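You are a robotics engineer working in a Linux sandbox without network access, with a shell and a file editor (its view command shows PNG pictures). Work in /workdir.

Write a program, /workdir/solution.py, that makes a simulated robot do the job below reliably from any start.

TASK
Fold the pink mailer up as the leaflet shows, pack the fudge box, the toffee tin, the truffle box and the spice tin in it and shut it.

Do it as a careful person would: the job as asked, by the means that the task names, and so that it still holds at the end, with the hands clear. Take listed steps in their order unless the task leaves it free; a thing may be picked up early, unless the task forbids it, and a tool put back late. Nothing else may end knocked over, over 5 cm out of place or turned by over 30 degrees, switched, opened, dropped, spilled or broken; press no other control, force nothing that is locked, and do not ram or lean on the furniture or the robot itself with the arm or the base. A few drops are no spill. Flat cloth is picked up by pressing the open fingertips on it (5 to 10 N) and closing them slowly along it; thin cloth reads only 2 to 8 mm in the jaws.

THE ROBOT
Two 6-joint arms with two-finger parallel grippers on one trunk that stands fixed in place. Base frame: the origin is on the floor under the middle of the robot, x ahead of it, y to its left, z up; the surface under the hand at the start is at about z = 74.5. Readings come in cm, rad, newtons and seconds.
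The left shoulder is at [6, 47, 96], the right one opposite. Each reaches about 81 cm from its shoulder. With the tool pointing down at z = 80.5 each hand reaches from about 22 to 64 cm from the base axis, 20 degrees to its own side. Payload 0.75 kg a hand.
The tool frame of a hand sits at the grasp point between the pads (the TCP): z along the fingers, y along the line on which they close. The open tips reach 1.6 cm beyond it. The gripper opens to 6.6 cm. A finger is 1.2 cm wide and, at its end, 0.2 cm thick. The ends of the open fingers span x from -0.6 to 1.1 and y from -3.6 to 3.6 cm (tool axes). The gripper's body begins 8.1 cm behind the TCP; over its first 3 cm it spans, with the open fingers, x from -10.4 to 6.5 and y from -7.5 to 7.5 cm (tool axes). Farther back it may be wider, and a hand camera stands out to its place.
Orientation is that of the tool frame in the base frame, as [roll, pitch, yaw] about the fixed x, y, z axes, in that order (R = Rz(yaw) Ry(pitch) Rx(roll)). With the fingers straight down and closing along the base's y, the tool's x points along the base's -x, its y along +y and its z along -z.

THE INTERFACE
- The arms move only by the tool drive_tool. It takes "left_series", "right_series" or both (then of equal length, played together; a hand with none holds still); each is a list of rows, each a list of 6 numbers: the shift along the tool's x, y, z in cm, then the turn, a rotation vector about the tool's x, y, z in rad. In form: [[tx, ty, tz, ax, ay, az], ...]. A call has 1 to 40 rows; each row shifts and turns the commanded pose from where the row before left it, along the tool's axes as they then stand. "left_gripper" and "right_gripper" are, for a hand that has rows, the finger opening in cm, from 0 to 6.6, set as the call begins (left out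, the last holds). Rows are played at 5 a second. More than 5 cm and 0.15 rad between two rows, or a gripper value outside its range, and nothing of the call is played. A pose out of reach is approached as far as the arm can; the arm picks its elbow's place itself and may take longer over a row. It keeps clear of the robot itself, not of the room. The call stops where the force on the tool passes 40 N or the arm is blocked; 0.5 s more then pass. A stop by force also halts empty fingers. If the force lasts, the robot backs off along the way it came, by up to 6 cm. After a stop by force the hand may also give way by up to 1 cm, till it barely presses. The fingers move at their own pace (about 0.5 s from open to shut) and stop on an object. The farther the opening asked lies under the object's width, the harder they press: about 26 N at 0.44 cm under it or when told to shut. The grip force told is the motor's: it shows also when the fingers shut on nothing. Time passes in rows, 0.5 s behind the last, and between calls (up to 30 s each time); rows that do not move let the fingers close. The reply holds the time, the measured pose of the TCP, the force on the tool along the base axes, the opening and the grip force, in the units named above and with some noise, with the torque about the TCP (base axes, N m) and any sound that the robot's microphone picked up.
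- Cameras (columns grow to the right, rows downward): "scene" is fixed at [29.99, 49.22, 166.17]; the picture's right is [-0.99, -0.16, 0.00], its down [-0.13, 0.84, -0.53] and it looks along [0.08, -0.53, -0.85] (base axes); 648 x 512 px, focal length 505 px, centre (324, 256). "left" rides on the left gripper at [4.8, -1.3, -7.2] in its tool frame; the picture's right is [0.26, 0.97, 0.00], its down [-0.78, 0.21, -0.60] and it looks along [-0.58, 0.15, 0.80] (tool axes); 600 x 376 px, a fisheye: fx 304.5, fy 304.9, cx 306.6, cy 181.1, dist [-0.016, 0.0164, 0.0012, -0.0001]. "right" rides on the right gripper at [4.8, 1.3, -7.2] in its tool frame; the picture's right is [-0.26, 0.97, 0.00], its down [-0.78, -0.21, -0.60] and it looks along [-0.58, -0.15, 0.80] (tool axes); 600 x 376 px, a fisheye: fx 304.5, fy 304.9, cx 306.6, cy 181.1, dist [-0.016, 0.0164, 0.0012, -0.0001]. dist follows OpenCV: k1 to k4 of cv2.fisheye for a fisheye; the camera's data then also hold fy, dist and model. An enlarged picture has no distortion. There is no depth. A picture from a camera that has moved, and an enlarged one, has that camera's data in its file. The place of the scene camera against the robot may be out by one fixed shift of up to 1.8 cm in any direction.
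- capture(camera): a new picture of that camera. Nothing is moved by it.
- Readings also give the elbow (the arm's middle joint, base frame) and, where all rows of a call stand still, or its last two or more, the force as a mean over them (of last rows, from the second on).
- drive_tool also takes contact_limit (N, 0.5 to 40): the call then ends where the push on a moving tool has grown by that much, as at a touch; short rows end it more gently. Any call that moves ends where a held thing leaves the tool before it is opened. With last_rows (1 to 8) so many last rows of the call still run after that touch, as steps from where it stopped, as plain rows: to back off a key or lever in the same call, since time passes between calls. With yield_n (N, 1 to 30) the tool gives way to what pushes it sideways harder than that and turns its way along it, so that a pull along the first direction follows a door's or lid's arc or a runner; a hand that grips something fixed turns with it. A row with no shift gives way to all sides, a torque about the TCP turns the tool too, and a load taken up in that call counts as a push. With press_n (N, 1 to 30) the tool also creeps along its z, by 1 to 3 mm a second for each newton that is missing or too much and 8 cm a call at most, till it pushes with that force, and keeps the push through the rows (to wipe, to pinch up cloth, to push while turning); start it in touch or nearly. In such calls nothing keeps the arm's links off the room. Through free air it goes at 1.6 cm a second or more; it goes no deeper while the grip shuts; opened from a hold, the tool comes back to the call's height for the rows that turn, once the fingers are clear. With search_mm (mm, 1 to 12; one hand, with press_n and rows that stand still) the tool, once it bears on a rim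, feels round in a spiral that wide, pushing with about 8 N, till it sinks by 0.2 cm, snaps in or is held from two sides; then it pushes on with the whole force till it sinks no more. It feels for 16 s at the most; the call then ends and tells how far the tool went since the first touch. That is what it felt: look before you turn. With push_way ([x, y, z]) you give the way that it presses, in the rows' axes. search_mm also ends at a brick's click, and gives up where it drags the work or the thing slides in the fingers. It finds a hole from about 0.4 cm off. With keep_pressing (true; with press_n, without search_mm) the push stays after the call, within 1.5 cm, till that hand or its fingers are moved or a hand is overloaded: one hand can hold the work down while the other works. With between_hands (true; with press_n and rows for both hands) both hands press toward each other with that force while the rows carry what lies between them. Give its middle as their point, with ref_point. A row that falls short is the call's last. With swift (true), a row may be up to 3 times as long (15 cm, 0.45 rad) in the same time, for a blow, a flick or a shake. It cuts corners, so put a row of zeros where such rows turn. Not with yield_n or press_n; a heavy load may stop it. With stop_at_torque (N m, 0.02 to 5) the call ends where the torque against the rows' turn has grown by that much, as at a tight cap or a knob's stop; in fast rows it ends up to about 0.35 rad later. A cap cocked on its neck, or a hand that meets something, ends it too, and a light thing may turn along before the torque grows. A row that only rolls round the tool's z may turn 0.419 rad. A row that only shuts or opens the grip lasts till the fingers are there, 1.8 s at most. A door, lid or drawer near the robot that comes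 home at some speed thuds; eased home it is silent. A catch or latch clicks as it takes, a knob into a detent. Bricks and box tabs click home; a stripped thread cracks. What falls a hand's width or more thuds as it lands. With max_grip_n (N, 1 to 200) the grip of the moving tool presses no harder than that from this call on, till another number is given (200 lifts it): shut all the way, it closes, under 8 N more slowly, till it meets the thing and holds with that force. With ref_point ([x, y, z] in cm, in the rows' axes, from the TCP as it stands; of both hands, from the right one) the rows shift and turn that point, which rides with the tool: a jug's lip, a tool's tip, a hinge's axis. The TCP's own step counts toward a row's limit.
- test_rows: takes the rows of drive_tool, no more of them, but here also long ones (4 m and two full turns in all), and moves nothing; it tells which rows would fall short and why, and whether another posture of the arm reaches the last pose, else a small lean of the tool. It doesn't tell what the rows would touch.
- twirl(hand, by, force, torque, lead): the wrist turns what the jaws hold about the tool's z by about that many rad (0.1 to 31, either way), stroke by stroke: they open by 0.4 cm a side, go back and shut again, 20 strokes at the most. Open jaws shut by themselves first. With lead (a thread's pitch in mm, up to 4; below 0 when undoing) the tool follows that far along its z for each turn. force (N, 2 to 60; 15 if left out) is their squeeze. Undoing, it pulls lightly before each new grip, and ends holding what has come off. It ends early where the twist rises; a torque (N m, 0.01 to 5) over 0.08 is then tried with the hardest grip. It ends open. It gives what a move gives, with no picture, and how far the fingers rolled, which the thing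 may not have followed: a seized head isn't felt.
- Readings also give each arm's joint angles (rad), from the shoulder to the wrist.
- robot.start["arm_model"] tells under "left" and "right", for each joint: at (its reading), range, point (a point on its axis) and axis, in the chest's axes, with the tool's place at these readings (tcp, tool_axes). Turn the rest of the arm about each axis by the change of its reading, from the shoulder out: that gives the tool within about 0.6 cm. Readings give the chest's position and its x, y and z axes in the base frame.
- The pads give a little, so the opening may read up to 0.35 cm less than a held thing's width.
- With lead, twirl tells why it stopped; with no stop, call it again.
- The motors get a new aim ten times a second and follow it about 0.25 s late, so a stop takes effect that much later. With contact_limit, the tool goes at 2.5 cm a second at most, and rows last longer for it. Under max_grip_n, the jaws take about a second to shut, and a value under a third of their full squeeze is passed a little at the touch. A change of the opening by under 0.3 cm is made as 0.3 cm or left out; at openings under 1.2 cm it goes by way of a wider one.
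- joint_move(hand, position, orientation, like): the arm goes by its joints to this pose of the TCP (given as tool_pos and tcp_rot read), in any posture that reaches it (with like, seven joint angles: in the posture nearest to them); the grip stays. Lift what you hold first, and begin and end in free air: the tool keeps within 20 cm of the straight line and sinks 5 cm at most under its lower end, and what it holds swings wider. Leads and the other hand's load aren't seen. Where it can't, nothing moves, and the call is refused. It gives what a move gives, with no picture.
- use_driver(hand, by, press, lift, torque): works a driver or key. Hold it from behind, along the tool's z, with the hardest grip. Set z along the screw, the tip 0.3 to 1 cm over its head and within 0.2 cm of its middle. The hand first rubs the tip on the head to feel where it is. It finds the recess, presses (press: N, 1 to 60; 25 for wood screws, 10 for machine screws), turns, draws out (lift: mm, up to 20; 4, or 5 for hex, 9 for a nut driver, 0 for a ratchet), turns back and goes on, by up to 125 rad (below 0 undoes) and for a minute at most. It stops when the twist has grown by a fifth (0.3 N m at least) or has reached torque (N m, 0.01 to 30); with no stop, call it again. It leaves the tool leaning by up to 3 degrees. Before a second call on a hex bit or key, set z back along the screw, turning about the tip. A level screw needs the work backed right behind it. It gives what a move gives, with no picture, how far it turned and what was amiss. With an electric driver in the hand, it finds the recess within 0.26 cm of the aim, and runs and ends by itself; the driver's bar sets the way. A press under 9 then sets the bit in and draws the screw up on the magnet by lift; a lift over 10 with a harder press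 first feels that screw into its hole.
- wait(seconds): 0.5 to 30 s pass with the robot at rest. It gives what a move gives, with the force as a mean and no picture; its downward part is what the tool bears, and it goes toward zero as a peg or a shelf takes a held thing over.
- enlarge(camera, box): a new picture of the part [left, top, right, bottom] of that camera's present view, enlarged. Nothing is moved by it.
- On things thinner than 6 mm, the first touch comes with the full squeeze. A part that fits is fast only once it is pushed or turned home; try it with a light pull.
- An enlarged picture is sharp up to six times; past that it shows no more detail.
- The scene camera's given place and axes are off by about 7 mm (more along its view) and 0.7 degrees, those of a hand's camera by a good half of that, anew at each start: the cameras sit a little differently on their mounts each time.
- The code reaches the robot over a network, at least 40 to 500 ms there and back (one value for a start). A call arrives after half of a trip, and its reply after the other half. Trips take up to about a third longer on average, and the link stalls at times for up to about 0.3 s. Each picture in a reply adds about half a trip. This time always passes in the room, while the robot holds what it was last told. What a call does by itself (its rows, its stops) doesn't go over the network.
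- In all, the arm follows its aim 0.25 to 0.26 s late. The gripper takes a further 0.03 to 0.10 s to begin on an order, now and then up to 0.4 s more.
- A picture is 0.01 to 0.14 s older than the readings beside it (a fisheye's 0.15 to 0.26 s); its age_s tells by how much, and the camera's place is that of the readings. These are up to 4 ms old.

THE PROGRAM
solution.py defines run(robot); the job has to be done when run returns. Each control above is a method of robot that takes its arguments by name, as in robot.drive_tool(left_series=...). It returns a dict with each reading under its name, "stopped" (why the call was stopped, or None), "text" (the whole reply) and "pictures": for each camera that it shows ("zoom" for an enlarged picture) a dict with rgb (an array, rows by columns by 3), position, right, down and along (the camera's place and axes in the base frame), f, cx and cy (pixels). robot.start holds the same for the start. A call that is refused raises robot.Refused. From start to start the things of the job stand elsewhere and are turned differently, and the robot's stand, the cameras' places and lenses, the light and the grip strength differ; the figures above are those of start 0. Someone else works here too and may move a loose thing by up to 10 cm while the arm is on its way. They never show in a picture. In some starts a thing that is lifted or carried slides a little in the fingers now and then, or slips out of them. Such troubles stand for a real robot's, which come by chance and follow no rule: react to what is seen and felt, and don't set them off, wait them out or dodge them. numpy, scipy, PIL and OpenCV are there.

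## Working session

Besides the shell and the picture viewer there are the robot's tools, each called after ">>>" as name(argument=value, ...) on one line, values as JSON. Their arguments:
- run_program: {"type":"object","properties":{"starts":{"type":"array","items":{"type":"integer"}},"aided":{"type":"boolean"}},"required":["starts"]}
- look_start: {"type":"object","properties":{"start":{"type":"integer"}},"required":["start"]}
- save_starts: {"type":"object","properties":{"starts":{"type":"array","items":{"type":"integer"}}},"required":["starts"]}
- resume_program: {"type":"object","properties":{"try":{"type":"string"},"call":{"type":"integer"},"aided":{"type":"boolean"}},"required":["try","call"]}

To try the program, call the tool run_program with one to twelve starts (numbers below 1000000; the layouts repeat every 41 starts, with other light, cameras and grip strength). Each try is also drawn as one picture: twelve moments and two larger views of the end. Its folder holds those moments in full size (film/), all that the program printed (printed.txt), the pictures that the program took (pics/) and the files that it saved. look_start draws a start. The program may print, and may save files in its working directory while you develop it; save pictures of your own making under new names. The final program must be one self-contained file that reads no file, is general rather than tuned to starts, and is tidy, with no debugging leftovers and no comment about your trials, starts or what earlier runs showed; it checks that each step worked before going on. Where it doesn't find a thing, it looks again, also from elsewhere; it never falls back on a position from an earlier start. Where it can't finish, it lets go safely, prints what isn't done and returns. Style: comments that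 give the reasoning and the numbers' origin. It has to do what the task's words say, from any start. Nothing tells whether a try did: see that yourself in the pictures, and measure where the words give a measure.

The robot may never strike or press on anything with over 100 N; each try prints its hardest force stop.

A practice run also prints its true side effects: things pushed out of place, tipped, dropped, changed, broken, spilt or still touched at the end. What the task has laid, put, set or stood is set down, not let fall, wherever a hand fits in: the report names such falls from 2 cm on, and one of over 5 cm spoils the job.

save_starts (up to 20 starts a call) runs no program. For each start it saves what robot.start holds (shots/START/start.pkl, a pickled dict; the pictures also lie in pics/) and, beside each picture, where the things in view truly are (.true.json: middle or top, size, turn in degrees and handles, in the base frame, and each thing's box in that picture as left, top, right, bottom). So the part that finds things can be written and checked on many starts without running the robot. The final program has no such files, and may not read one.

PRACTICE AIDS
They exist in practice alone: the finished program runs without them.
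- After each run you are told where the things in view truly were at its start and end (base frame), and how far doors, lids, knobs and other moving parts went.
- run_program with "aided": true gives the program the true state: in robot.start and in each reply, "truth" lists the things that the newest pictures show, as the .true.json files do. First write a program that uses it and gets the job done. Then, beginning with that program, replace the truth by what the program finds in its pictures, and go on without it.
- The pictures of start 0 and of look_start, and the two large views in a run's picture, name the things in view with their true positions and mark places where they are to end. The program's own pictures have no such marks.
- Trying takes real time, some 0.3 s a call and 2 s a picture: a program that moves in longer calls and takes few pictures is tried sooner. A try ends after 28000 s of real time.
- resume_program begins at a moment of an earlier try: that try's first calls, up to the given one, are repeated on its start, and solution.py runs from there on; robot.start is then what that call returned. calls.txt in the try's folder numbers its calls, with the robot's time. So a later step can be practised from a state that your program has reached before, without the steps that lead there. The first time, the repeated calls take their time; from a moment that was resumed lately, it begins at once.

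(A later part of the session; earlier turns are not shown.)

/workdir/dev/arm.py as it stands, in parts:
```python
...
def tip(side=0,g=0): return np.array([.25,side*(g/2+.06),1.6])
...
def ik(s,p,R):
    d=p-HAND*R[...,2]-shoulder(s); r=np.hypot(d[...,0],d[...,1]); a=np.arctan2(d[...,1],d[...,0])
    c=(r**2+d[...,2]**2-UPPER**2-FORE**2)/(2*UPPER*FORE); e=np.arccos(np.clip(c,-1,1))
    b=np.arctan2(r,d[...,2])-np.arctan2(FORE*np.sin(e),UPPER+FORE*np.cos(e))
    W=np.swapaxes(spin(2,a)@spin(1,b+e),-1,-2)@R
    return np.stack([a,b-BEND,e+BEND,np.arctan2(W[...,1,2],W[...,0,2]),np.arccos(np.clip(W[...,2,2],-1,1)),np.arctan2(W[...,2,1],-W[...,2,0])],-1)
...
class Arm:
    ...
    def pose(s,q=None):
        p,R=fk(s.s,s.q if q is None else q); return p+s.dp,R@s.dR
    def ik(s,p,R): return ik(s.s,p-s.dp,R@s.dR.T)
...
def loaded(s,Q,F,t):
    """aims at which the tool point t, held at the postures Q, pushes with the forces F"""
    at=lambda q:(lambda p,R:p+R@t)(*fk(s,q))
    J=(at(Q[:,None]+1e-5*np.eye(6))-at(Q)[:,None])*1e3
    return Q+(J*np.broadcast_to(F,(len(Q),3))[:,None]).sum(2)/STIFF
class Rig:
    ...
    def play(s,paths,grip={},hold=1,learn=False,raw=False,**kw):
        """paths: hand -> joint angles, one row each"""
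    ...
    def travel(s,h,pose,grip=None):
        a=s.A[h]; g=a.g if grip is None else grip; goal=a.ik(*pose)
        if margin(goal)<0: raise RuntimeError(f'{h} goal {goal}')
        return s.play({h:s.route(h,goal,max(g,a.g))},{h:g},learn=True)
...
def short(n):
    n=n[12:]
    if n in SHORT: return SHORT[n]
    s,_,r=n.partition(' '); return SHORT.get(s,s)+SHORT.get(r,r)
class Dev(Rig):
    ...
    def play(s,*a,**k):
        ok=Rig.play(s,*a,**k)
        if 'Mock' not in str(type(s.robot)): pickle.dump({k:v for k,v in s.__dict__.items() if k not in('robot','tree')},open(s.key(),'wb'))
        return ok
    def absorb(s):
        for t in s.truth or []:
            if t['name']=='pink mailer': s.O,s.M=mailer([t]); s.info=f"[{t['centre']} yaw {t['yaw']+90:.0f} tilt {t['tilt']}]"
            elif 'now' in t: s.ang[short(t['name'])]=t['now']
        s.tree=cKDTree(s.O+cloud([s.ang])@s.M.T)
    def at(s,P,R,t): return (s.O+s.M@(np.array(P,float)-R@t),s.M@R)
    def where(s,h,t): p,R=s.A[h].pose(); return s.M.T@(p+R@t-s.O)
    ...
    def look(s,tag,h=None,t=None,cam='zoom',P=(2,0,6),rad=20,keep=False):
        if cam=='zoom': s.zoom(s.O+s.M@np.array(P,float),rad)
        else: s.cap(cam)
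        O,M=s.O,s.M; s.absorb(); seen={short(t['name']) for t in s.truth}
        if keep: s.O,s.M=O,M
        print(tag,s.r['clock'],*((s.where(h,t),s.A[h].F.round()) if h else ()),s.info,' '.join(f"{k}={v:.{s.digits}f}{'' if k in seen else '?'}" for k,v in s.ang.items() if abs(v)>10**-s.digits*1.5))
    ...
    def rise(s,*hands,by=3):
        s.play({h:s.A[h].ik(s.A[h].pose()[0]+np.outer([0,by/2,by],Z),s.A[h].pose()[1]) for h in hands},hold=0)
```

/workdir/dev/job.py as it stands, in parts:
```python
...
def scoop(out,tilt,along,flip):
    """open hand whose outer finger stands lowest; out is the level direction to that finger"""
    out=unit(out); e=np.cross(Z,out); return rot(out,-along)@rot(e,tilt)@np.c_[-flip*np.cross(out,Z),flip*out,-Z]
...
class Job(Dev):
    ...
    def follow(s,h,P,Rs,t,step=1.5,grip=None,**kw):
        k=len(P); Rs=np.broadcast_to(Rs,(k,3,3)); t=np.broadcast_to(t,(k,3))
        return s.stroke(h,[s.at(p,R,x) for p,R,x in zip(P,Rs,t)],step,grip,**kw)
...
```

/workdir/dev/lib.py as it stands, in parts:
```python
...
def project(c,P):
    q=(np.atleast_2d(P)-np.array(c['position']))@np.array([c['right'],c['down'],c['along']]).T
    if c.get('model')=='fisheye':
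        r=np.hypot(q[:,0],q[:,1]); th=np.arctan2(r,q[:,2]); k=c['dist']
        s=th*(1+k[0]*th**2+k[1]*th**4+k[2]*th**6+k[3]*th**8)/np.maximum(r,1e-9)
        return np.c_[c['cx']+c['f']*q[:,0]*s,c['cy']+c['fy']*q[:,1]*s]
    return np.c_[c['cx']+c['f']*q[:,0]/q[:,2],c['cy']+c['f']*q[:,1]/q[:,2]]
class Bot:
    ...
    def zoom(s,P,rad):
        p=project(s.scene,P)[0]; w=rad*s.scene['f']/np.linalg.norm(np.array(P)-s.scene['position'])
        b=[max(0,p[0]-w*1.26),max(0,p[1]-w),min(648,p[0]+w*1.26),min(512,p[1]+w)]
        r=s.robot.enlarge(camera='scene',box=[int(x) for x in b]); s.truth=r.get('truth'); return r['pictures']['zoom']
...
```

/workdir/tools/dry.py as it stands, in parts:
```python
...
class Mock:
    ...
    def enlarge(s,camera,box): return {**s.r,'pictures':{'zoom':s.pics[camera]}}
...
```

>>> run_program(starts=[5], aided=true)

```text
start 5: the program ran to its end; ended at 60 s after 37 calls; force stops 0; side effects: none; picture: runs/034_start5/film.png
truly, at the start (base frame, cm): pink mailer middle [33.4, -2.4, 74.6], turned -93.0 degrees; fudge box middle [41.5, 40.4, 76.3], turned 143.0 degrees; pink mailer inside top [33.8, -2.4, 74.8], turned -93.0 degrees; toffee tin middle [35.6, 33.6, 76.3], turned 132.0 degrees; truffle box middle [34.4, -45.9, 76.3], turned 6.0 degrees; spice tin middle [34.0, -36.9, 76.3], turned -5.0 degrees; pink mailer left outer wall middle [34.2, 9.8, 74.6], turned to -0.0 degrees (shut 90.0, open 0.0); pink mailer left wall top middle [34.4, 13.1, 74.6], turned to 0.0 degrees (shut 90.0, open 0.0); pink mailer left inner wall middle [34.6, 16.2, 74.6], turned to 0.0 degrees (shut 90.0, open 0.0); pink mailer left front ear middle [25.7, 9.6, 74.6], turned to -0.0 degrees (shut 90.0, open 0.0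); pink mailer left back ear middle [42.5, 8.6, 74.6], turned to 0.0 degrees (shut 90.0, open 0.0); pink mailer right inner wall middle [32.3, -21.0, 74.6], turned to 0.0 degrees (shut 90.0, open 0.0); pink mailer right wall top middle [32.5, -17.8, 74.6], turned to 0.0 degrees (shut 90.0, open 0.0); pink mailer front wall middle [24.9, -1.9, 74.6], turned to 0.0 degrees (shut 90.0, open 0.0); pink mailer back wall middle [42.0, -2.9, 74.6], turned to -0.0 degrees (shut 90.0, open 0.0); pink mailer right outer wall middle [32.7, -14.6, 74.6], turned to -0.0 degrees (shut 90.0, open 0.0)
truly, at the end (base frame, cm): pink mailer middle [33.4, -2.7, 74.7], turned -94.0 degrees; fudge box middle [41.5, 40.4, 76.3], turned 143.0 degrees; pink mailer inside top [33.8, -2.7, 74.8], turned -94.0 degrees; toffee tin middle [35.6, 33.6, 76.3], turned 132.0 degrees; truffle box middle [34.4, -45.9, 76.3], turned 6.0 degrees; spice tin middle [34.0, -36.9, 76.3], turned -5.0 degrees; pink mailer right outer wall middle [32.6, -14.9, 74.7], turned to 0.0 degrees (shut 90.0, open 0.0); pink mailer right front ear middle [24.2, -13.6, 74.7], turned to 0.0 degrees (shut 90.0, open 0.0); pink mailer front wall middle [24.9, -2.1, 74.7], turned to 0.0 degrees (shut 90.0, open 0.0); pink mailer right wall top middle [32.4, -18.2, 74.7], turned to 0.0 degrees (shut 90.0, open 0.0); pink mailer right inner wall middle [32.1, -21.3, 74.7], turned to -0.0 degrees (shut 90.0, open 0.0); pink mailer right back ear middle [41.0, -14.7, 74.7], turned to 0.1 degrees (shut 90.0, open 0.0); pink mailer left inner wall middle [34.7, 15.9, 74.7], turned to -0.0 degrees (shut 90.0, open 0.0); pink mailer left wall top middle [34.5, 12.7, 74.7], turned to -0.0 degrees (shut 90.0, open 0.0); pink mailer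 back wall middle [42.0, -3.3, 74.7], turned to -0.0 degrees (shut 90.0, open 0.0); pink mailer left outer wall middle [34.3, 9.5, 74.7], turned to 0.0 degrees (shut 90.0, open 0.0)
truly, parts that move: pink mailer left outer wall turns from 90 (shut) to 0 (open) degrees: -0 at the start, -0 to -0 on the way, 0 at the end; pink mailer left wall top turns from 90 (shut) to 0 (open) degrees: 0 at the start, 0 to 0 on the way, -0 at the end; pink mailer left inner wall turns from 90 (shut) to 0 (open) degrees: 0 at the start, 0 to 0 on the way, -0 at the end; pink mailer left front ear turns from 90 (shut) to 0 (open) degrees: -0 at the start, -0 to -0 on the way, 0 at the end; pink mailer left back ear turns from 90 (shut) to 0 (open) degrees: 0 at the start, 0 to 0 on the way, 0 at the end; pink mailer right inner wall turns from 90 (shut) to 0 (open) degrees: 0 at the start, 0 to 0 on the way, -0 at the end; pink mailer right wall top turns from 90 (shut) to 0 (open) degrees: 0 at the start, 0 to 0 on the way, 0 at the end; pink mailer front wall turns from 90 (shut) to 0 (open) degrees: 0 at the start, 0 to 0 on the way, 0 at the end
  plan 9 [4.08 6.82 3.29] hold ((17, -6, 0.3), 13, 40, 0) [2.43 7.4  4.05] 6.3
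  lift (array([17.6 , 13.05,  0.  ]), 6, -1)
down [  0  -7 -12   1  13  -1] 15.8 [17.12 13.82 -0.07] [ 6. -1.  9.] [[33.4, -2.4, 74.7] yaw -3 tilt 0] 
in [14 -7 -2  7  3  0] 18.5 [17.59 13.13  0.09] [5. 2. 4.] [[33.4, -2.5, 74.7] yaw -4 tilt 0] 
up [ 0 32 -4 -2  6 -2] 22.1 [17.06 10.58  3.49] [ 14. -12.  -6.] [[33.4, -2.5, 74.7] yaw -4 tilt 0] 
off [-2 32 -8 -2  7  3] 24.1 [16.88 13.4   3.43] [ 18. -14.  -5.] [[33.4, -2.5, 74.7] yaw -4 tilt 0] 
  plan 23 [3.92 4.48 2.99] hold ((-3.5, -6.5, 0.3), 13, 40, -90) [1.7  2.16 4.68] 8.9
   NOTE 36.0 ["right hand out of reach, approached as far as the arm can: row 5 (row 5: the arm would meet the robot's body; short by 0.7 cm and 0.017 rad)"]
2 45.4 [17.61 10.52  0.51] [-15.  10.   4.] [[33.4, -2.7, 74.7] yaw -4 tilt 0] 
3 47.2 [17.02  9.69  3.48] [15. -9. -8.] [[33.4, -2.7, 74.7] yaw -4 tilt 0] 
4 49.0 [15.38  9.37  6.71] [13. -7. -9.] [[33.4, -2.7, 74.7] yaw -4 tilt 0] 
5 51.0 [12.7   9.54  9.95] [10. -7. -8.] [[33.4, -2.7, 74.7] yaw -4 tilt 0] 
6 53.0 [ 8.92  9.43 12.25] [ 9. -6. -8.] [[33.4, -2.7, 74.7] yaw -4 tilt 0] 
7 54.8 [ 4.79  9.56 12.58] [ 7. -7. -9.] [[33.4, -2.7, 74.7] yaw -4 tilt 0] 
8 56.6 [ 1.34  9.47 11.92] [ 7. -6. -9.] [[33.4, -2.7, 74.7] yaw -4 tilt 0] 
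off 59.2 [[33.4, -2.7, 74.7] yaw -4 tilt 0]
```

```bash
cd /workdir; ls runs/034_start5/pics/*.png | head -5; cat tools/mont.py; python3 tools/mont.py last 3 0.7 '01[0-9]_zoom.png' '02[0-2]_zoom.png'
```

```text
runs/034_start5/pics/000_left.png
runs/034_start5/pics/000_right.png
runs/034_start5/pics/000_scene.png
runs/034_start5/pics/010_zoom.png
runs/034_start5/pics/014_zoom.png
import sys, cv2, numpy as np, glob, os
# usage: mont.py run cols scale patterns...   (run: 'last' or number)
run=sys.argv[1]; cols=int(sys.argv[2]); sc=float(sys.argv[3])
ds=sorted(glob.glob('/workdir/runs/*'))
d=ds[-1] if run=='last' else [x for x in ds if os.path.basename(x).startswith(run)][-1]
fs=[]
for p in sys.argv[4:]: fs+=sorted(glob.glob(f'{d}/pics/{p}*.png')) or sorted(glob.glob(f'{d}/{p}*.png'))
ims=[]
for f in fs:
    a=cv2.imread(f); a=cv2.resize(a,None,fx=sc,fy=sc,interpolation=cv2.INTER_AREA if sc<1 else cv2.INTER_CUBIC)
    cv2.putText(a,os.path.basename(f)[:-4],(3,14),0,.5,(0,255,0),1); ims.append(a)
rows=[]
for k in range(0,len(ims),cols):
    r=ims[k:k+cols]; h=max(a.shape[0] for a in r)
    rows.append(np.hstack([np.pad(a,((0,h-a.shape[0]),(0,0),(0,0))) for a in r]))
w=max(r.shape[1] for r in rows)
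cv2.imwrite('/workdir/pics/a.png',np.vstack([np.pad(r,((0,0),(0,w-r.shape[1]),(0,0))) for r in rows]))
print(d,len(ims))Traceback (most recent call last):
  File "/workdir/tools/mont.py", line 16, in <module>
    w=max(r.shape[1] for r in rows)
ValueError: max() iterable argument is empty
```

View /workdir/pics/a.png

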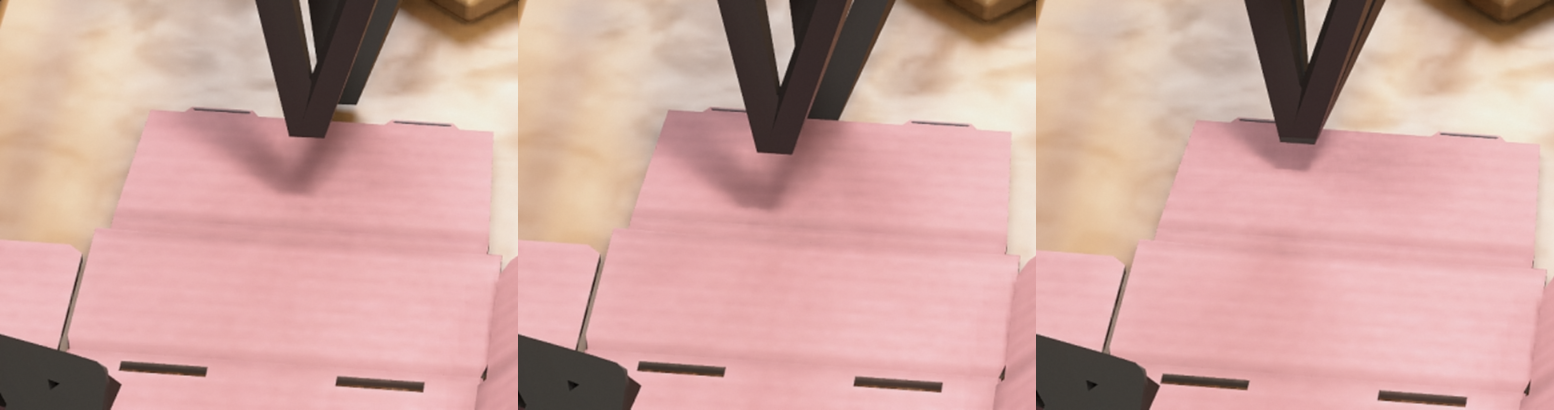

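```bash
cd /workdir; ls runs/034_start5/pics/ | grep png | tr '\n' ' '; python3 tools/mont.py last 4 0.6 '01?_zoom' '02[0-5]_zoom'; sed -n 1,18p runs/034_start5/calls.txt | cut -c1-150
```

```text
000_left.png 000_right.png 000_scene.png 010_zoom.png 014_zoom.png 016_zoom.png 019_zoom.png 029_zoom.png 031_zoom.png 034_zoom.png 036_zoom.png 038_zoom.png 041_zoom.png 043_zoom.png 045_zoom.png /workdir/runs/034_start5 4
1 2.6 s drive_tool
2 4.7 s drive_tool
3 5.7 s drive_tool
4 11.4 s drive_tool
5 12.9 s drive_tool
6 14.7 s drive_tool
7 15.8 s drive_tool
8 16.0 s enlarge
9 17.2 s drive_tool
10 18.5 s drive_tool
11 18.7 s enlarge
12 22.1 s drive_tool
13 22.3 s enlarge
14 24.1 s drive_tool
15 24.3 s enlarge
16 26.1 s drive_tool
17 34.2 s drive_tool
18 36.0 s drive_tool
```

View /workdir/pics/a.png

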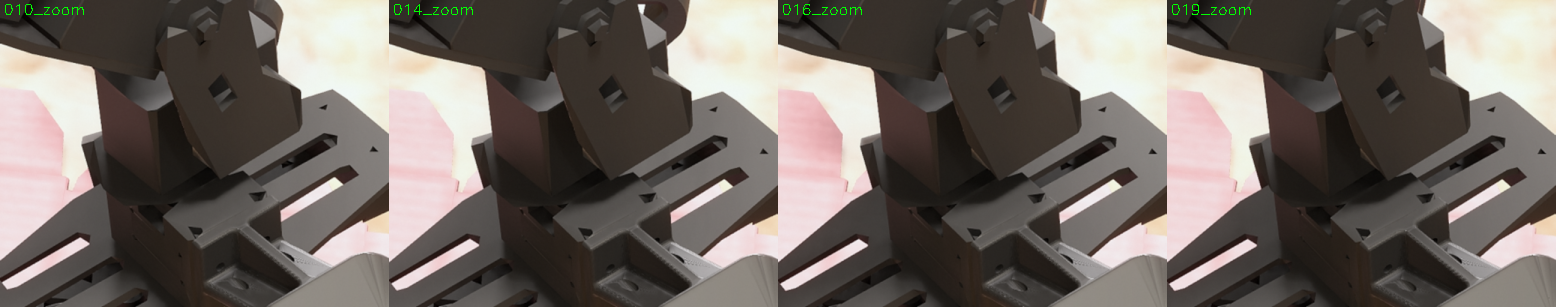

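View /workdir/runs/034_start5/film.png

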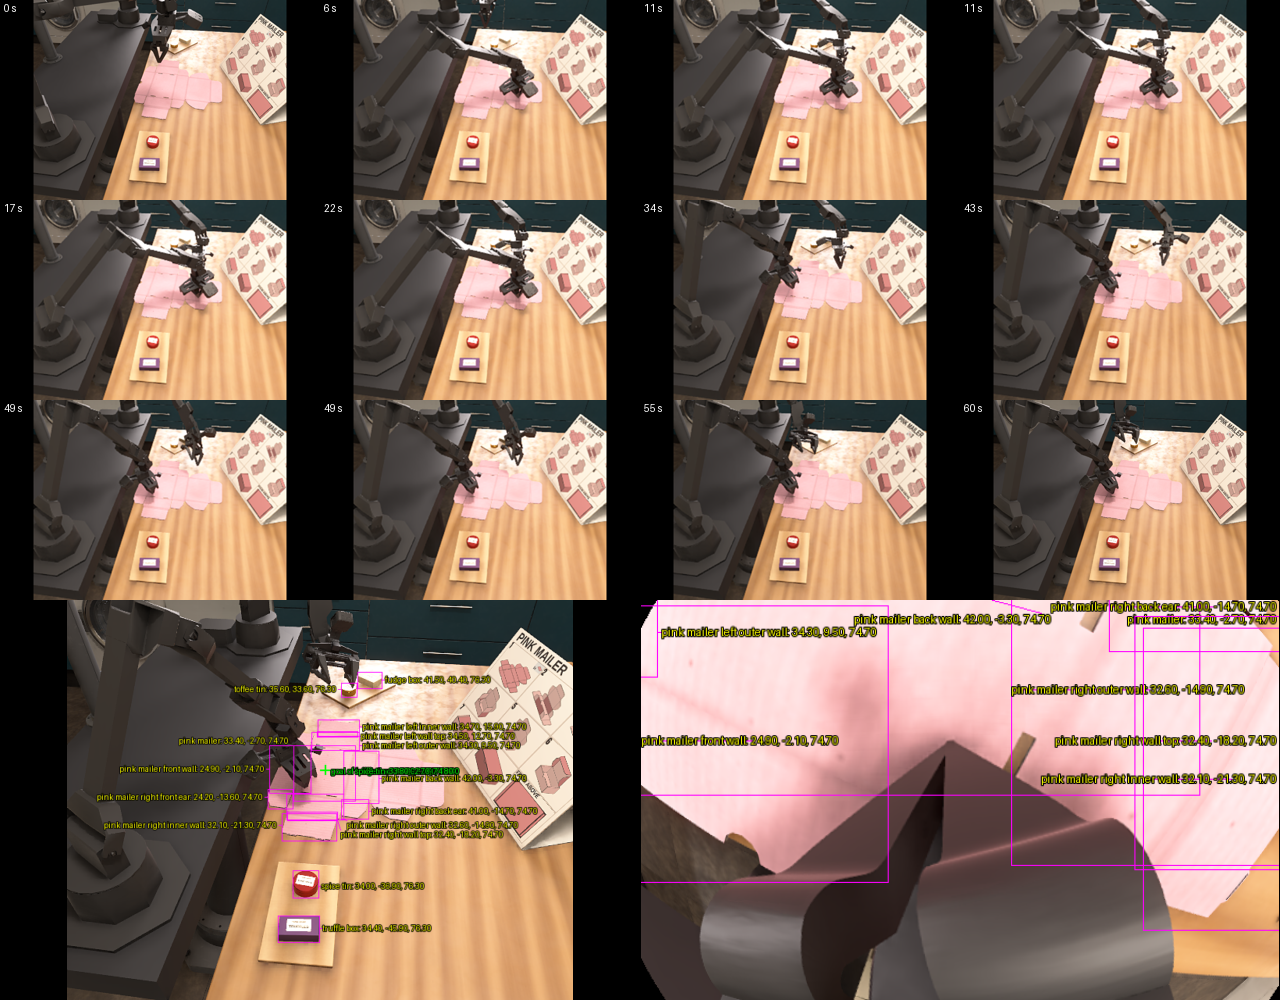

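```bash
cd /workdir; python3 tools/mont.py last 4 0.6 '029_zoom' '031_zoom' '034_zoom' '045_zoom'
```

```text
/workdir/runs/034_start5 4
```

View /workdir/pics/a.png

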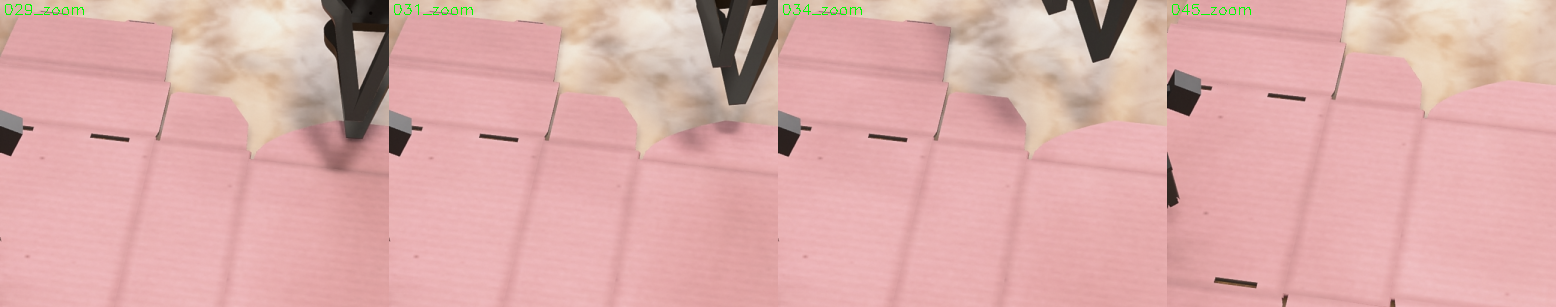

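```bash
cd /workdir; cat >> dev/job.py <<'E'
    def peek(s,tag,h,t,w=70):
        a=s.A[h]; c=s.robot.start.get('pictures',{}).get(h) or pickle.load(open('/workdir/shots/5/start.pkl','rb'))['pictures'][h]
        c=dict(c,position=np.array([4.8,-1.3*a.s,-7.2]),right=[.26*a.s,.97,0],down=[-.78,.21*a.s,-.6],along=[-.58,.15*a.s,.8]); x,y=project(c,t)[0]
        s.truth=s.robot.enlarge(camera=h,box=[int(max(0,x-1.4*w)),int(max(0,y-w)),int(min(600,x+1.4*w)),int(min(376,y+w))]).get('truth'); O,M=s.O,s.M; s.absorb(); s.O,s.M=O,M; seen={short(t['name']) for t in s.truth}
        print(tag,((a.q-a.qc)*1e3).astype(int),s.where(h,t),a.F.round(),' '.join(f"{k}={v:.{s.digits}f}{'' if k in seen else '?'}" for k,v in s.ang.items() if abs(v)>10**-s.digits*1.5))
E
cat > solution.py <<'E'
import sys; sys.path.insert(0,'/workdir/dev')
from job import *
def run(robot):
    b=Job(robot); h='left'; s=1; a=b.A[h]; b.digits=1; E=np.eye(6); q=a.qc.copy(); t=tip(-1,a.open)
    b.peek('in',h,t)
    for i in range(9):
        d=-.008*E[1]; b.play({h:q+np.outer([.5,1],d)},raw=True,hold=0); q=q+d; b.peek('up',h,t)
E
```

```text
(no output)
```

>>> resume_program(try="034_start5", call=10, aided=true)

```text
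start 5: the program ran to its end; ended at 32 s after 20 calls; force stops 0; side effects: gift lid is still touched; picture: runs/035_start5/film.png
truly, at the start (base frame, cm): pink mailer middle [33.4, -2.4, 74.6], turned -93.0 degrees; fudge box middle [41.5, 40.4, 76.3], turned 143.0 degrees; pink mailer inside top [33.8, -2.4, 74.8], turned -93.0 degrees; toffee tin middle [35.6, 33.6, 76.3], turned 132.0 degrees; truffle box middle [34.4, -45.9, 76.3], turned 6.0 degrees; spice tin middle [34.0, -36.9, 76.3], turned -5.0 degrees; pink mailer left outer wall middle [34.2, 9.8, 74.6], turned to -0.0 degrees (shut 90.0, open 0.0); pink mailer left wall top middle [34.4, 13.1, 74.6], turned to 0.0 degrees (shut 90.0, open 0.0); pink mailer left inner wall middle [34.6, 16.2, 74.6], turned to 0.0 degrees (shut 90.0, open 0.0); pink mailer left front ear middle [25.7, 9.6, 74.6], turned to -0.0 degrees (shut 90.0, open 0.0); pink mailer left back ear middle [42.5, 8.6, 74.6], turned to 0.0 degrees (shut 90.0, open 0.0); pink mailer right inner wall middle [32.3, -21.0, 74.6], turned to 0.0 degrees (shut 90.0, open 0.0); pink mailer right wall top middle [32.5, -17.8, 74.6], turned to 0.0 degrees (shut 90.0, open 0.0); pink mailer front wall middle [24.9, -1.9, 74.6], turned to 0.0 degrees (shut 90.0, open 0.0); pink mailer back wall middle [42.0, -2.9, 74.6], turned to -0.0 degrees (shut 90.0, open 0.0); pink mailer right outer wall middle [32.7, -14.6, 74.6], turned to -0.0 degrees (shut 90.0, open 0.0)
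truly, at the end (base frame, cm): pink mailer middle [33.4, -2.5, 74.7], turned -94.0 degrees; fudge box middle [41.5, 40.4, 76.3], turned 143.0 degrees; pink mailer inside top [33.8, -2.5, 74.8], turned -94.0 degrees; toffee tin middle [35.6, 33.6, 76.3], turned 132.0 degrees; truffle box middle [34.4, -45.9, 76.3], turned 6.0 degrees; spice tin middle [34.0, -36.9, 76.3], turned -5.0 degrees; pink mailer left lid wing middle [51.1, 6.7, 74.7], turned to 0.5 degrees (shut 90.0, open 0.0); pink mailer right lid wing middle [49.8, -13.9, 74.7], turned to 0.2 degrees (shut 90.0, open 0.0); pink mailer lid middle [50.3, -3.6, 74.6], turned to 0.1 degrees (shut 90.0, open 0.0); pink mailer left back ear middle [42.5, 8.4, 74.7], turned to 0.0 degrees (shut 90.0, open 0.0); pink mailer right back ear middle [41.1, -14.5, 74.7], turned to 0.1 degrees (shut 90.0, open 0.0); pink mailer tuck flap middle [58.3, -4.1, 74.7], turned to 0.1 degrees (shut 90.0, open 0.0); pink mailer back wall middle [42.0, -3.0, 74.7], turned to -0.1 degrees (shut 90.0, open 0.0); pink mailer left outer wall middle [34.2, 9.7, 74.7], turned to 0.0 degrees (shut 90.0, open 0.0); pink mailer left wall top middle [34.4, 13.0, 74.7], turned to -0.0 degrees (shut 90.0, open 0.0); pink mailer right outer wall middle [32.6, -14.7, 74.7], turned to 0.0 degrees (shut 90.0, open 0.0)
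truly, parts that move: pink mailer left outer wall turns from 90 (shut) to 0 (open) degrees: -0 at the start, -0 to -0 on the way, 0 at the end; pink mailer left wall top turns from 90 (shut) to 0 (open) degrees: 0 at the start, 0 to 0 on the way, -0 at the end; pink mailer left inner wall turns from 90 (shut) to 0 (open) degrees: 0 at the start, 0 to 0 on the way, 0 at the end; pink mailer left front ear turns from 90 (shut) to 0 (open) degrees: -0 at the start, -0 to -0 on the way, -0 at the end; pink mailer left back ear turns from 90 (shut) to 0 (open) degrees: 0 at the start, 0 to 0 on the way, 0 at the end; pink mailer right inner wall turns from 90 (shut) to 0 (open) degrees: 0 at the start, 0 to 0 on the way, -0 at the end; pink mailer right wall top turns from 90 (shut) to 0 (open) degrees: 0 at the start, 0 to 0 on the way, -0 at the end; pink mailer front wall turns from 90 (shut) to 0 (open) degrees: 0 at the start, 0 to 0 on the way, 0 at the end
in [14 -7 -2  7  3  0] [17.35 13.54  0.09] [5. 2. 4.] LWG=1.0 RWG=0.2
up [13  1 -3  8 12  0] [17.13 13.57  0.01] [-14.  16.   1.] LWG=1.0 RWG=0.2
up [13  8 -2  6 10  0] [17.16 13.54  0.03] [-7. 11.  0.] LWG=1.2 RWG=0.2
up [13 17 -4  7  8 -1] [17.22 13.51  0.03] [11. -3. -1.] LWG=1.2 RWG=0.2
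up [12 23  0  7 10 -1] [17.09 13.55  0.03] [10.  0. -5.] LWG=1.2 RWG=0.2
up [13 32 -3  7 11  0] [17.15 13.54  0.06] [12. -3. -5.] LWG=1.2 RWG=0.2
up [14 38 -1  5  3  0] [17.33 13.48  0.2 ] [20. -8. -6.] LWG=1.2 RWG=0.2
up [ 0 39 -4 -4  9  0] [16.82 12.57  0.65] [-3.  2. -7.] LWG=0.5 RWG=0.2
up [ 0 35 -5 -3  6 -1] [17.11 12.36  1.44] [13. -9. -6.] LWG=0.5 RWG=0.2
up [ 0 38 -6 -1  7  0] [17.21 12.32  1.73] [ 6. -4. -6.] LWG=0.5 RWG=0.2
```

```bash
cd /workdir; ls runs/035_start5/pics/ | grep png | tr '\n' ' '; python3 - <<'E'
import cv2,glob,numpy as np
fs=sorted(glob.glob('/workdir/runs/035_start5/pics/*zoom.png'))
ims=[cv2.imread(f) for f in (fs[1],fs[6],fs[7],fs[8])]
print(ims[0].shape)
cv2.imwrite('/workdir/pics/a.png',np.hstack([cv2.resize(a,None,fx=.65,fy=.65) for a in ims]))
E
```

```text
015_zoom.png 016_zoom.png 018_zoom.png 020_zoom.png 023_zoom.png 025_zoom.png 027_zoom.png 029_zoom.png 032_zoom.png 034_zoom.png 036_zoom.png (600, 600, 3)
```

View /workdir/pics/a.png

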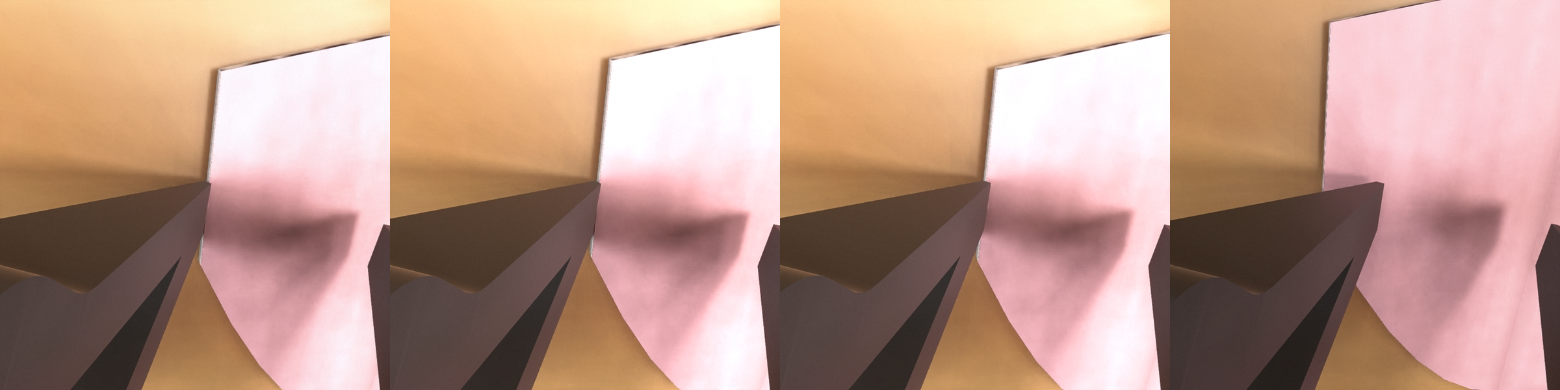

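```bash
cd /workdir; cat > solution.py <<'E'
import sys; sys.path.insert(0,'/workdir/dev')
from job import *
def run(robot):
    b=Job(robot); h='left'; s=1; a=b.A[h]; b.digits=1; E=np.eye(6); t=tip(-1,a.open); out=Y; span=4.9
    b.peek('in',h,t)
    push=lambda Q,F:loaded(a.s,Q,np.array(F,float)@b.M.T,t)
    b.play({h:push(a.q[None],-3*out-4*Z)-a.lo*E[1]},raw=True); b.peek('press',h,t)
    mid=(a.lo+a.hi)/2; q=push(a.q[None],-8*out)
    b.play({h:q-mid*(1-E[1])},raw=True); b.peek('push',h,t)
    P0=b.where(h,t); R=b.M.T@a.pose()[1]; a.qd=push(a.q[None],-8*out)[0]
    for ths in ((1,2),(3,5),(7,10),(14,18),(24,30),(37,45)):
        Q=[]
        for th in np.radians(ths):
            d=np.cos(th)*out+np.sin(th)*Z; Q.append(push(a.ik(*b.at(P0+span*(d-out),R,t))[None],-d*(8-4*th))[0])
        b.play({h:np.array(Q)},hold=0); b.peek(ths,h,t)
    p=b.where(h,t); b.follow(h,[p+out*1.2+Z*.2,p+out*2.8+Z*.2],R,t,.8); b.peek('off',h,t); b.look('')
E
```

```text
(no output)
```

>>> resume_program(try="034_start5", call=10, aided=true)

```text
start 5: the program ran to its end; ended at 33 s after 21 calls; force stops 0; side effects: gift lid is still touched; picture: runs/036_start5/film.png
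truly, at the start (base frame, cm): pink mailer middle [33.4, -2.4, 74.6], turned -93.0 degrees; fudge box middle [41.5, 40.4, 76.3], turned 143.0 degrees; pink mailer inside top [33.8, -2.4, 74.8], turned -93.0 degrees; toffee tin middle [35.6, 33.6, 76.3], turned 132.0 degrees; truffle box middle [34.4, -45.9, 76.3], turned 6.0 degrees; spice tin middle [34.0, -36.9, 76.3], turned -5.0 degrees; pink mailer left outer wall middle [34.2, 9.8, 74.6], turned to -0.0 degrees (shut 90.0, open 0.0); pink mailer left wall top middle [34.4, 13.1, 74.6], turned to 0.0 degrees (shut 90.0, open 0.0); pink mailer left inner wall middle [34.6, 16.2, 74.6], turned to 0.0 degrees (shut 90.0, open 0.0); pink mailer left front ear middle [25.7, 9.6, 74.6], turned to -0.0 degrees (shut 90.0, open 0.0); pink mailer left back ear middle [42.5, 8.6, 74.6], turned to 0.0 degrees (shut 90.0, open 0.0); pink mailer right inner wall middle [32.3, -21.0, 74.6], turned to 0.0 degrees (shut 90.0, open 0.0); pink mailer right wall top middle [32.5, -17.8, 74.6], turned to 0.0 degrees (shut 90.0, open 0.0); pink mailer front wall middle [24.9, -1.9, 74.6], turned to 0.0 degrees (shut 90.0, open 0.0); pink mailer back wall middle [42.0, -2.9, 74.6], turned to -0.0 degrees (shut 90.0, open 0.0); pink mailer right outer wall middle [32.7, -14.6, 74.6], turned to -0.0 degrees (shut 90.0, open 0.0)
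truly, at the end (base frame, cm): pink mailer middle [33.4, -2.5, 74.7], turned -94.0 degrees; fudge box middle [41.5, 40.4, 76.3], turned 143.0 degrees; pink mailer inside top [33.8, -2.5, 74.8], turned -94.0 degrees; toffee tin middle [35.6, 33.6, 76.3], turned 132.0 degrees; truffle box middle [34.4, -45.9, 76.3], turned 6.0 degrees; spice tin middle [34.0, -36.9, 76.3], turned -5.0 degrees; pink mailer right lid wing middle [49.8, -13.9, 74.7], turned to 0.2 degrees (shut 90.0, open 0.0); pink mailer left lid wing middle [51.1, 6.7, 74.7], turned to 0.4 degrees (shut 90.0, open 0.0); pink mailer lid middle [50.3, -3.6, 74.6], turned to 0.0 degrees (shut 90.0, open 0.0); pink mailer left back ear middle [42.5, 8.4, 74.7], turned to 0.0 degrees (shut 90.0, open 0.0); pink mailer right back ear middle [41.1, -14.5, 74.7], turned to 0.1 degrees (shut 90.0, open 0.0); pink mailer tuck flap middle [58.3, -4.1, 74.7], turned to 0.1 degrees (shut 90.0, open 0.0); pink mailer back wall middle [42.0, -3.1, 74.7], turned to -0.1 degrees (shut 90.0, open 0.0); pink mailer left outer wall middle [34.2, 9.7, 74.7], turned to 0.0 degrees (shut 90.0, open 0.0); pink mailer left wall top middle [34.4, 12.9, 74.7], turned to -0.0 degrees (shut 90.0, open 0.0); pink mailer left inner wall middle [34.6, 16.1, 74.7], turned to -0.0 degrees (shut 90.0, open 0.0)
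truly, parts that move: pink mailer left outer wall turns from 90 (shut) to 0 (open) degrees: -0 at the start, -0 to -0 on the way, 0 at the end; pink mailer left wall top turns from 90 (shut) to 0 (open) degrees: 0 at the start, 0 to 0 on the way, -0 at the end; pink mailer left inner wall turns from 90 (shut) to 0 (open) degrees: 0 at the start, 0 to 0 on the way, -0 at the end; pink mailer left front ear turns from 90 (shut) to 0 (open) degrees: -0 at the start, -0 to -0 on the way, -0 at the end; pink mailer left back ear turns from 90 (shut) to 0 (open) degrees: 0 at the start, 0 to 0 on the way, 0 at the end; pink mailer right inner wall turns from 90 (shut) to 0 (open) degrees: 0 at the start, 0 to 0 on the way, 0 at the end; pink mailer right wall top turns from 90 (shut) to 0 (open) degrees: 0 at the start, 0 to 0 on the way, 0 at the end; pink mailer front wall turns from 90 (shut) to 0 (open) degrees: 0 at the start, 0 to 0 on the way, 0 at the end
in [14 -7 -2  7  3  0] [17.35 13.54  0.09] [5. 2. 4.] LWG=1.0 RWG=0.2
press [  8 -17  -1   6   5  -1] [17.14 13.58 -0.06] [-14.  15.   7.] LWG=0.3 RWG=0.2
push [24  7 -4 19 10 -2] [17.15 13.48 -0.06] [-1. 11.  2.] LWG=0.3 RWG=0.2
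(1, 2) [20 33 -3 13  7 -3] [16.92 13.49 -0.06] [13. -2. -6.] LWG=0.3 RWG=0.2
(3, 5) [20 38 -4  9  7  0] [16.84 13.51 -0.06] [12. -2. -6.] LWG=0.4 RWG=0.2
(7, 10) [18 39  6  9 10  0] [16.71 13.48  0.2 ] [ 3.  5. -8.] LWG=1.1 RWG=0.2
(14, 18) [ 1 33  8 -6 -5  6] [16.22 12.2   0.98] [-2.  2. -7.] LWG=0.4 RWG=0.2
(24, 30) [ 0 34  0 -7  3  3] [16.07 11.79  1.8 ] [-1.  2. -6.] LWG=0.4 RWG=0.2
(37, 45) [ 0 -6 -2 -2  5  4] [16.27 11.41  2.76] [-15.  13.   2.] LWG=0.4 RWG=0.2
off [ -3  38 -21  -3  17   0] [16.17 14.13  2.74] [ 19. -13.  -5.] LWG=0.4 RWG=0.2
 32.2 [[33.4, -2.5, 74.7] yaw -4 tilt 0] LWG=0.4 RWG=0.2
```

```bash
cd /workdir; cat > solution.py <<'E'
import sys; sys.path.insert(0,'/workdir/dev')
from job import *
def run(robot):
    b=Job(robot); h='left'; a=b.A[h]; b.digits=1; e=np.eye(6); b.held=None
    b.rise(h)
    def trial(tilt,along,yaw,f,extra,E=np.array([17.9,13.05,0]),out=Y,g=3.6):
        R=rot(Z,yaw)@scoop(out,tilt,along,f); t=tip(f,6.6); b.look.__func__
        b.travel(h,b.at(E+out*.8+2.5*Z,R,t),6.6); b.follow(h,[E+out*.8+Z],R,t,1)
        at=lambda q:(lambda p,Q:b.M.T@(p+Q@t))(*a.pose(q)); J=np.array([at(a.q+1e-4*x)-at(a.q) for x in e])*1e4
        b.play({h:a.qc+np.outer(np.linspace(.25,1,4),e[1])*(1/-J[1,2]+.018)},raw=True); z0=b.where(h,t)
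        q=a.q+e[1]*.018; b.play({h:q[None]},{h:5},raw=True,hold=0); b.play({h:q[None]},{h:g},raw=True); z1=b.where(h,tip(f,a.open)); l1=(a.q-a.qc)[0]
        q=q-e[0]*extra; b.play({h:q-np.outer(np.linspace(.25,1,4),e[1])*.048},raw=True,hold=0); q=q-e[1]*.048; S=''
        for i in range(4):
            q=q-e[1]*.006-e[0]*.001; b.play({h:q[None]},raw=True,hold=0)
            tr=robot.enlarge(camera=h,box=[200,130,400,330])['truth']; w=[x['now'] for x in tr if 'left lid wing' in x['name']]
            S+=f" ({b.where(h,tip(f,a.open))[2]-z0[2]:.2f} {w[0] if w else '?'} {1e3*(a.q-a.qc)[0]:.0f})"
        print(tilt,along,yaw,f,extra,g,'|',z0,z1[1:],f'{1e3*l1:.0f}',S); b.play({h:(q+.03*e[0]-.02*e[1])[None]},{h:6.6},raw=True); b.truth=tr; b.absorb()
    for v in ((15,0,0,1,0),(15,0,0,-1,0),(15,-6,0,-1,0),(15,6,10,1,0),(15,6,-10,1,0),(8,0,0,1,0),(24,0,0,1,0)): trial(*v)
    trial(15,0,0,1,0,g=4.4); trial(15,0,0,1,.012)
E
tools/py tools/dry.py t18.5 2>&1 | tail -3
```

```text
15 0 0 1 0 4.4 | [17.29 14.31 -1.06] [14.16 -1.33] 14  (2.91 0.0 14) (3.27 0.0 14) (3.62 0.0 14) (3.98 0.0 14)
15 0 0 1 0.012 3.6 | [17.28 14.31 -1.07] [13.76 -1.24] 14  (3.01 0.0 14) (3.37 0.0 14) (3.72 0.0 14) (4.08 0.0 14)
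dry ok 156.3
```

>>> resume_program(try="034_start5", call=10, aided=true)

```text
start 5: the program crashed; ended at 58 s after 32 calls; force stops 0; side effects: gift lid is still touched; picture: runs/037_start5/film.png
truly, at the start (base frame, cm): pink mailer middle [33.4, -2.4, 74.6], turned -93.0 degrees; fudge box middle [41.5, 40.4, 76.3], turned 143.0 degrees; pink mailer inside top [33.8, -2.4, 74.8], turned -93.0 degrees; toffee tin middle [35.6, 33.6, 76.3], turned 132.0 degrees; truffle box middle [34.4, -45.9, 76.3], turned 6.0 degrees; spice tin middle [34.0, -36.9, 76.3], turned -5.0 degrees; pink mailer left outer wall middle [34.2, 9.8, 74.6], turned to -0.0 degrees (shut 90.0, open 0.0); pink mailer left wall top middle [34.4, 13.1, 74.6], turned to 0.0 degrees (shut 90.0, open 0.0); pink mailer left inner wall middle [34.6, 16.2, 74.6], turned to 0.0 degrees (shut 90.0, open 0.0); pink mailer left front ear middle [25.7, 9.6, 74.6], turned to -0.0 degrees (shut 90.0, open 0.0); pink mailer left back ear middle [42.5, 8.6, 74.6], turned to 0.0 degrees (shut 90.0, open 0.0); pink mailer right inner wall middle [32.3, -21.0, 74.6], turned to 0.0 degrees (shut 90.0, open 0.0); pink mailer right wall top middle [32.5, -17.8, 74.6], turned to 0.0 degrees (shut 90.0, open 0.0); pink mailer front wall middle [24.9, -1.9, 74.6], turned to 0.0 degrees (shut 90.0, open 0.0); pink mailer back wall middle [42.0, -2.9, 74.6], turned to -0.0 degrees (shut 90.0, open 0.0); pink mailer right outer wall middle [32.7, -14.6, 74.6], turned to -0.0 degrees (shut 90.0, open 0.0)
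truly, at the end (base frame, cm): pink mailer middle [33.7, -2.2, 74.7], turned -96.0 degrees; fudge box middle [41.5, 40.4, 76.3], turned 143.0 degrees; pink mailer inside top [34.1, -2.3, 74.8], turned -96.0 degrees; toffee tin middle [35.6, 33.6, 76.3], turned 132.0 degrees; truffle box middle [34.4, -45.9, 76.3], turned 6.0 degrees; spice tin middle [34.0, -36.9, 76.3], turned -5.0 degrees; pink mailer right lid wing middle [49.7, -14.2, 74.7], turned to 0.2 degrees (shut 90.0, open 0.0); pink mailer left lid wing middle [51.7, 6.4, 74.7], turned to 0.2 degrees (shut 90.0, open 0.0); pink mailer lid middle [50.6, -3.9, 74.6], turned to 0.0 degrees (shut 90.0, open 0.0); pink mailer right back ear middle [41.0, -14.5, 74.7], turned to 0.1 degrees (shut 90.0, open 0.0); pink mailer tuck flap middle [58.6, -4.7, 74.7], turned to 0.1 degrees (shut 90.0, open 0.0); pink mailer back wall middle [42.2, -3.1, 74.7], turned to -0.0 degrees (shut 90.0, open 0.0); pink mailer left back ear middle [43.2, 8.4, 74.7], turned to 0.0 degrees (shut 90.0, open 0.0); pink mailer right outer wall middle [32.5, -14.4, 74.7], turned to 0.0 degrees (shut 90.0, open 0.0); pink mailer right wall top middle [32.2, -17.6, 74.7], turned to 0.0 degrees (shut 90.0, open 0.0); pink mailer left outer wall middle [34.9, 10.0, 74.7], turned to -0.0 degrees (shut 90.0, open 0.0)
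truly, parts that move: pink mailer left outer wall turns from 90 (shut) to 0 (open) degrees: -0 at the start, -0 to -0 on the way, -0 at the end; pink mailer left wall top turns from 90 (shut) to 0 (open) degrees: 0 at the start, 0 to 0 on the way, -0 at the end; pink mailer left inner wall turns from 90 (shut) to 0 (open) degrees: 0 at the start, 0 to 0 on the way, 0 at the end; pink mailer left front ear turns from 90 (shut) to 0 (open) degrees: -0 at the start, -0 to -0 on the way, -0 at the end; pink mailer left back ear turns from 90 (shut) to 0 (open) degrees: 0 at the start, 0 to 0 on the way, 0 at the end; pink mailer right inner wall turns from 90 (shut) to 0 (open) degrees: 0 at the start, 0 to 0 on the way, 0 at the end; pink mailer right wall top turns from 90 (shut) to 0 (open) degrees: 0 at the start, 0 to 0 on the way, 0 at the end; pink mailer front wall turns from 90 (shut) to 0 (open) degrees: 0 at the start, 0 to 0 on the way, 0 at the end
15 0 0 1 0 3.6 | [17.83 13.89  0.01] [13.43 -0.01] 14  (0.16 3.1 15) (0.29 4.9 15) (0.61 8.6 16) (0.72 10.1 17)
15 0 0 -1 0 3.6 | [17.68 13.86 -0.03] [13.36 -0.06] 13  (0.03 1.0 14) (0.30 3.9 15) (0.50 6.5 16) (0.56 7.4 17)
Traceback (most recent call last):
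  File "solution.py", line 18, in run
    for v in ((15,0,0,1,0),(15,0,0,-1,0),(15,-6,0,-1,0),(15,6,10,1,0),(15,6,-10,1,0),(8,0,0,1,0),(24,0,0,1,0)): trial(*v)
                                                                                                                ~~~~~^^^^
  File "solution.py", line 8, in trial
    b.travel(h,b.at(E+out*.8+2.5*Z,R,t),6.6); b.follow(h,[E+out*.8+Z],R,t,1)
    ~~~~~~~~^^^^^^^^^^^^^^^^^^^^^^^^^^^^^^^^
  File "/workdir/dev/arm.py", line 154, in travel
    if margin(goal)<0: raise RuntimeError(f'{h} goal {goal}')
                       ^^^^^^^^^^^^^^^^^^^^^^^^^^^^^^^^^^^^^^
RuntimeError: left goal [-0.62  1.3   0.27 -0.28  1.54  2.62]
```

```bash
cd /workdir; sed -i 's/for v in ((15,0,0,1,0).*/for v in ((15,12,12,-1,0),(15,12,-12,-1,0),(15,12,-12,1,0),(15,22,-15,1,0),(15,22,15,1,0),(8,12,-12,1,0),(24,12,-12,1,0)): trial(*v)/; s/^    trial(15,0,0,1,0,g=4.4).*/    trial(15,12,-12,1,0,g=4.4); trial(15,12,-12,1,.012)/' solution.py; sed -i 's/b.look.__func__/b.zoom(b.O+2*Z,20); b.absorb()/' solution.py;  tools/py tools/dry.py t18.5 2>&1 | tail -1; tools/py - <<'E'
from job import *
for yaw in(12,-12):
    R=rot(Z,yaw)@scoop(Y,15,12,1); print(yaw,R[:,2],R[:,0])
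E
```

```text
dry ok 149.5
12 [ 0.25 -0.21 -0.94] [-0.96 -0.2  -0.21]
-12 [ 0.14 -0.29 -0.94] [-0.96  0.2  -0.21]
```

```bash
cd /workdir; sed -i 's/for v in ((15,12,12,-1,0).*/for v in ((15,12,12,-1,0),(15,12,12,1,0),(15,12,-12,1,0),(15,12,0,1,0),(15,22,15,1,0),(15,22,30,1,0),(8,12,12,1,0),(24,12,12,1,0)): trial(*v)/; s/^    trial(15,12,-12,1,0,g=4.4).*/    trial(15,12,12,1,0,g=4.4); trial(15,12,12,1,.012)/' solution.py;  tools/py tools/dry.py t18.5 2>&1 | tail -1
```

```text
dry ok 162.5
```

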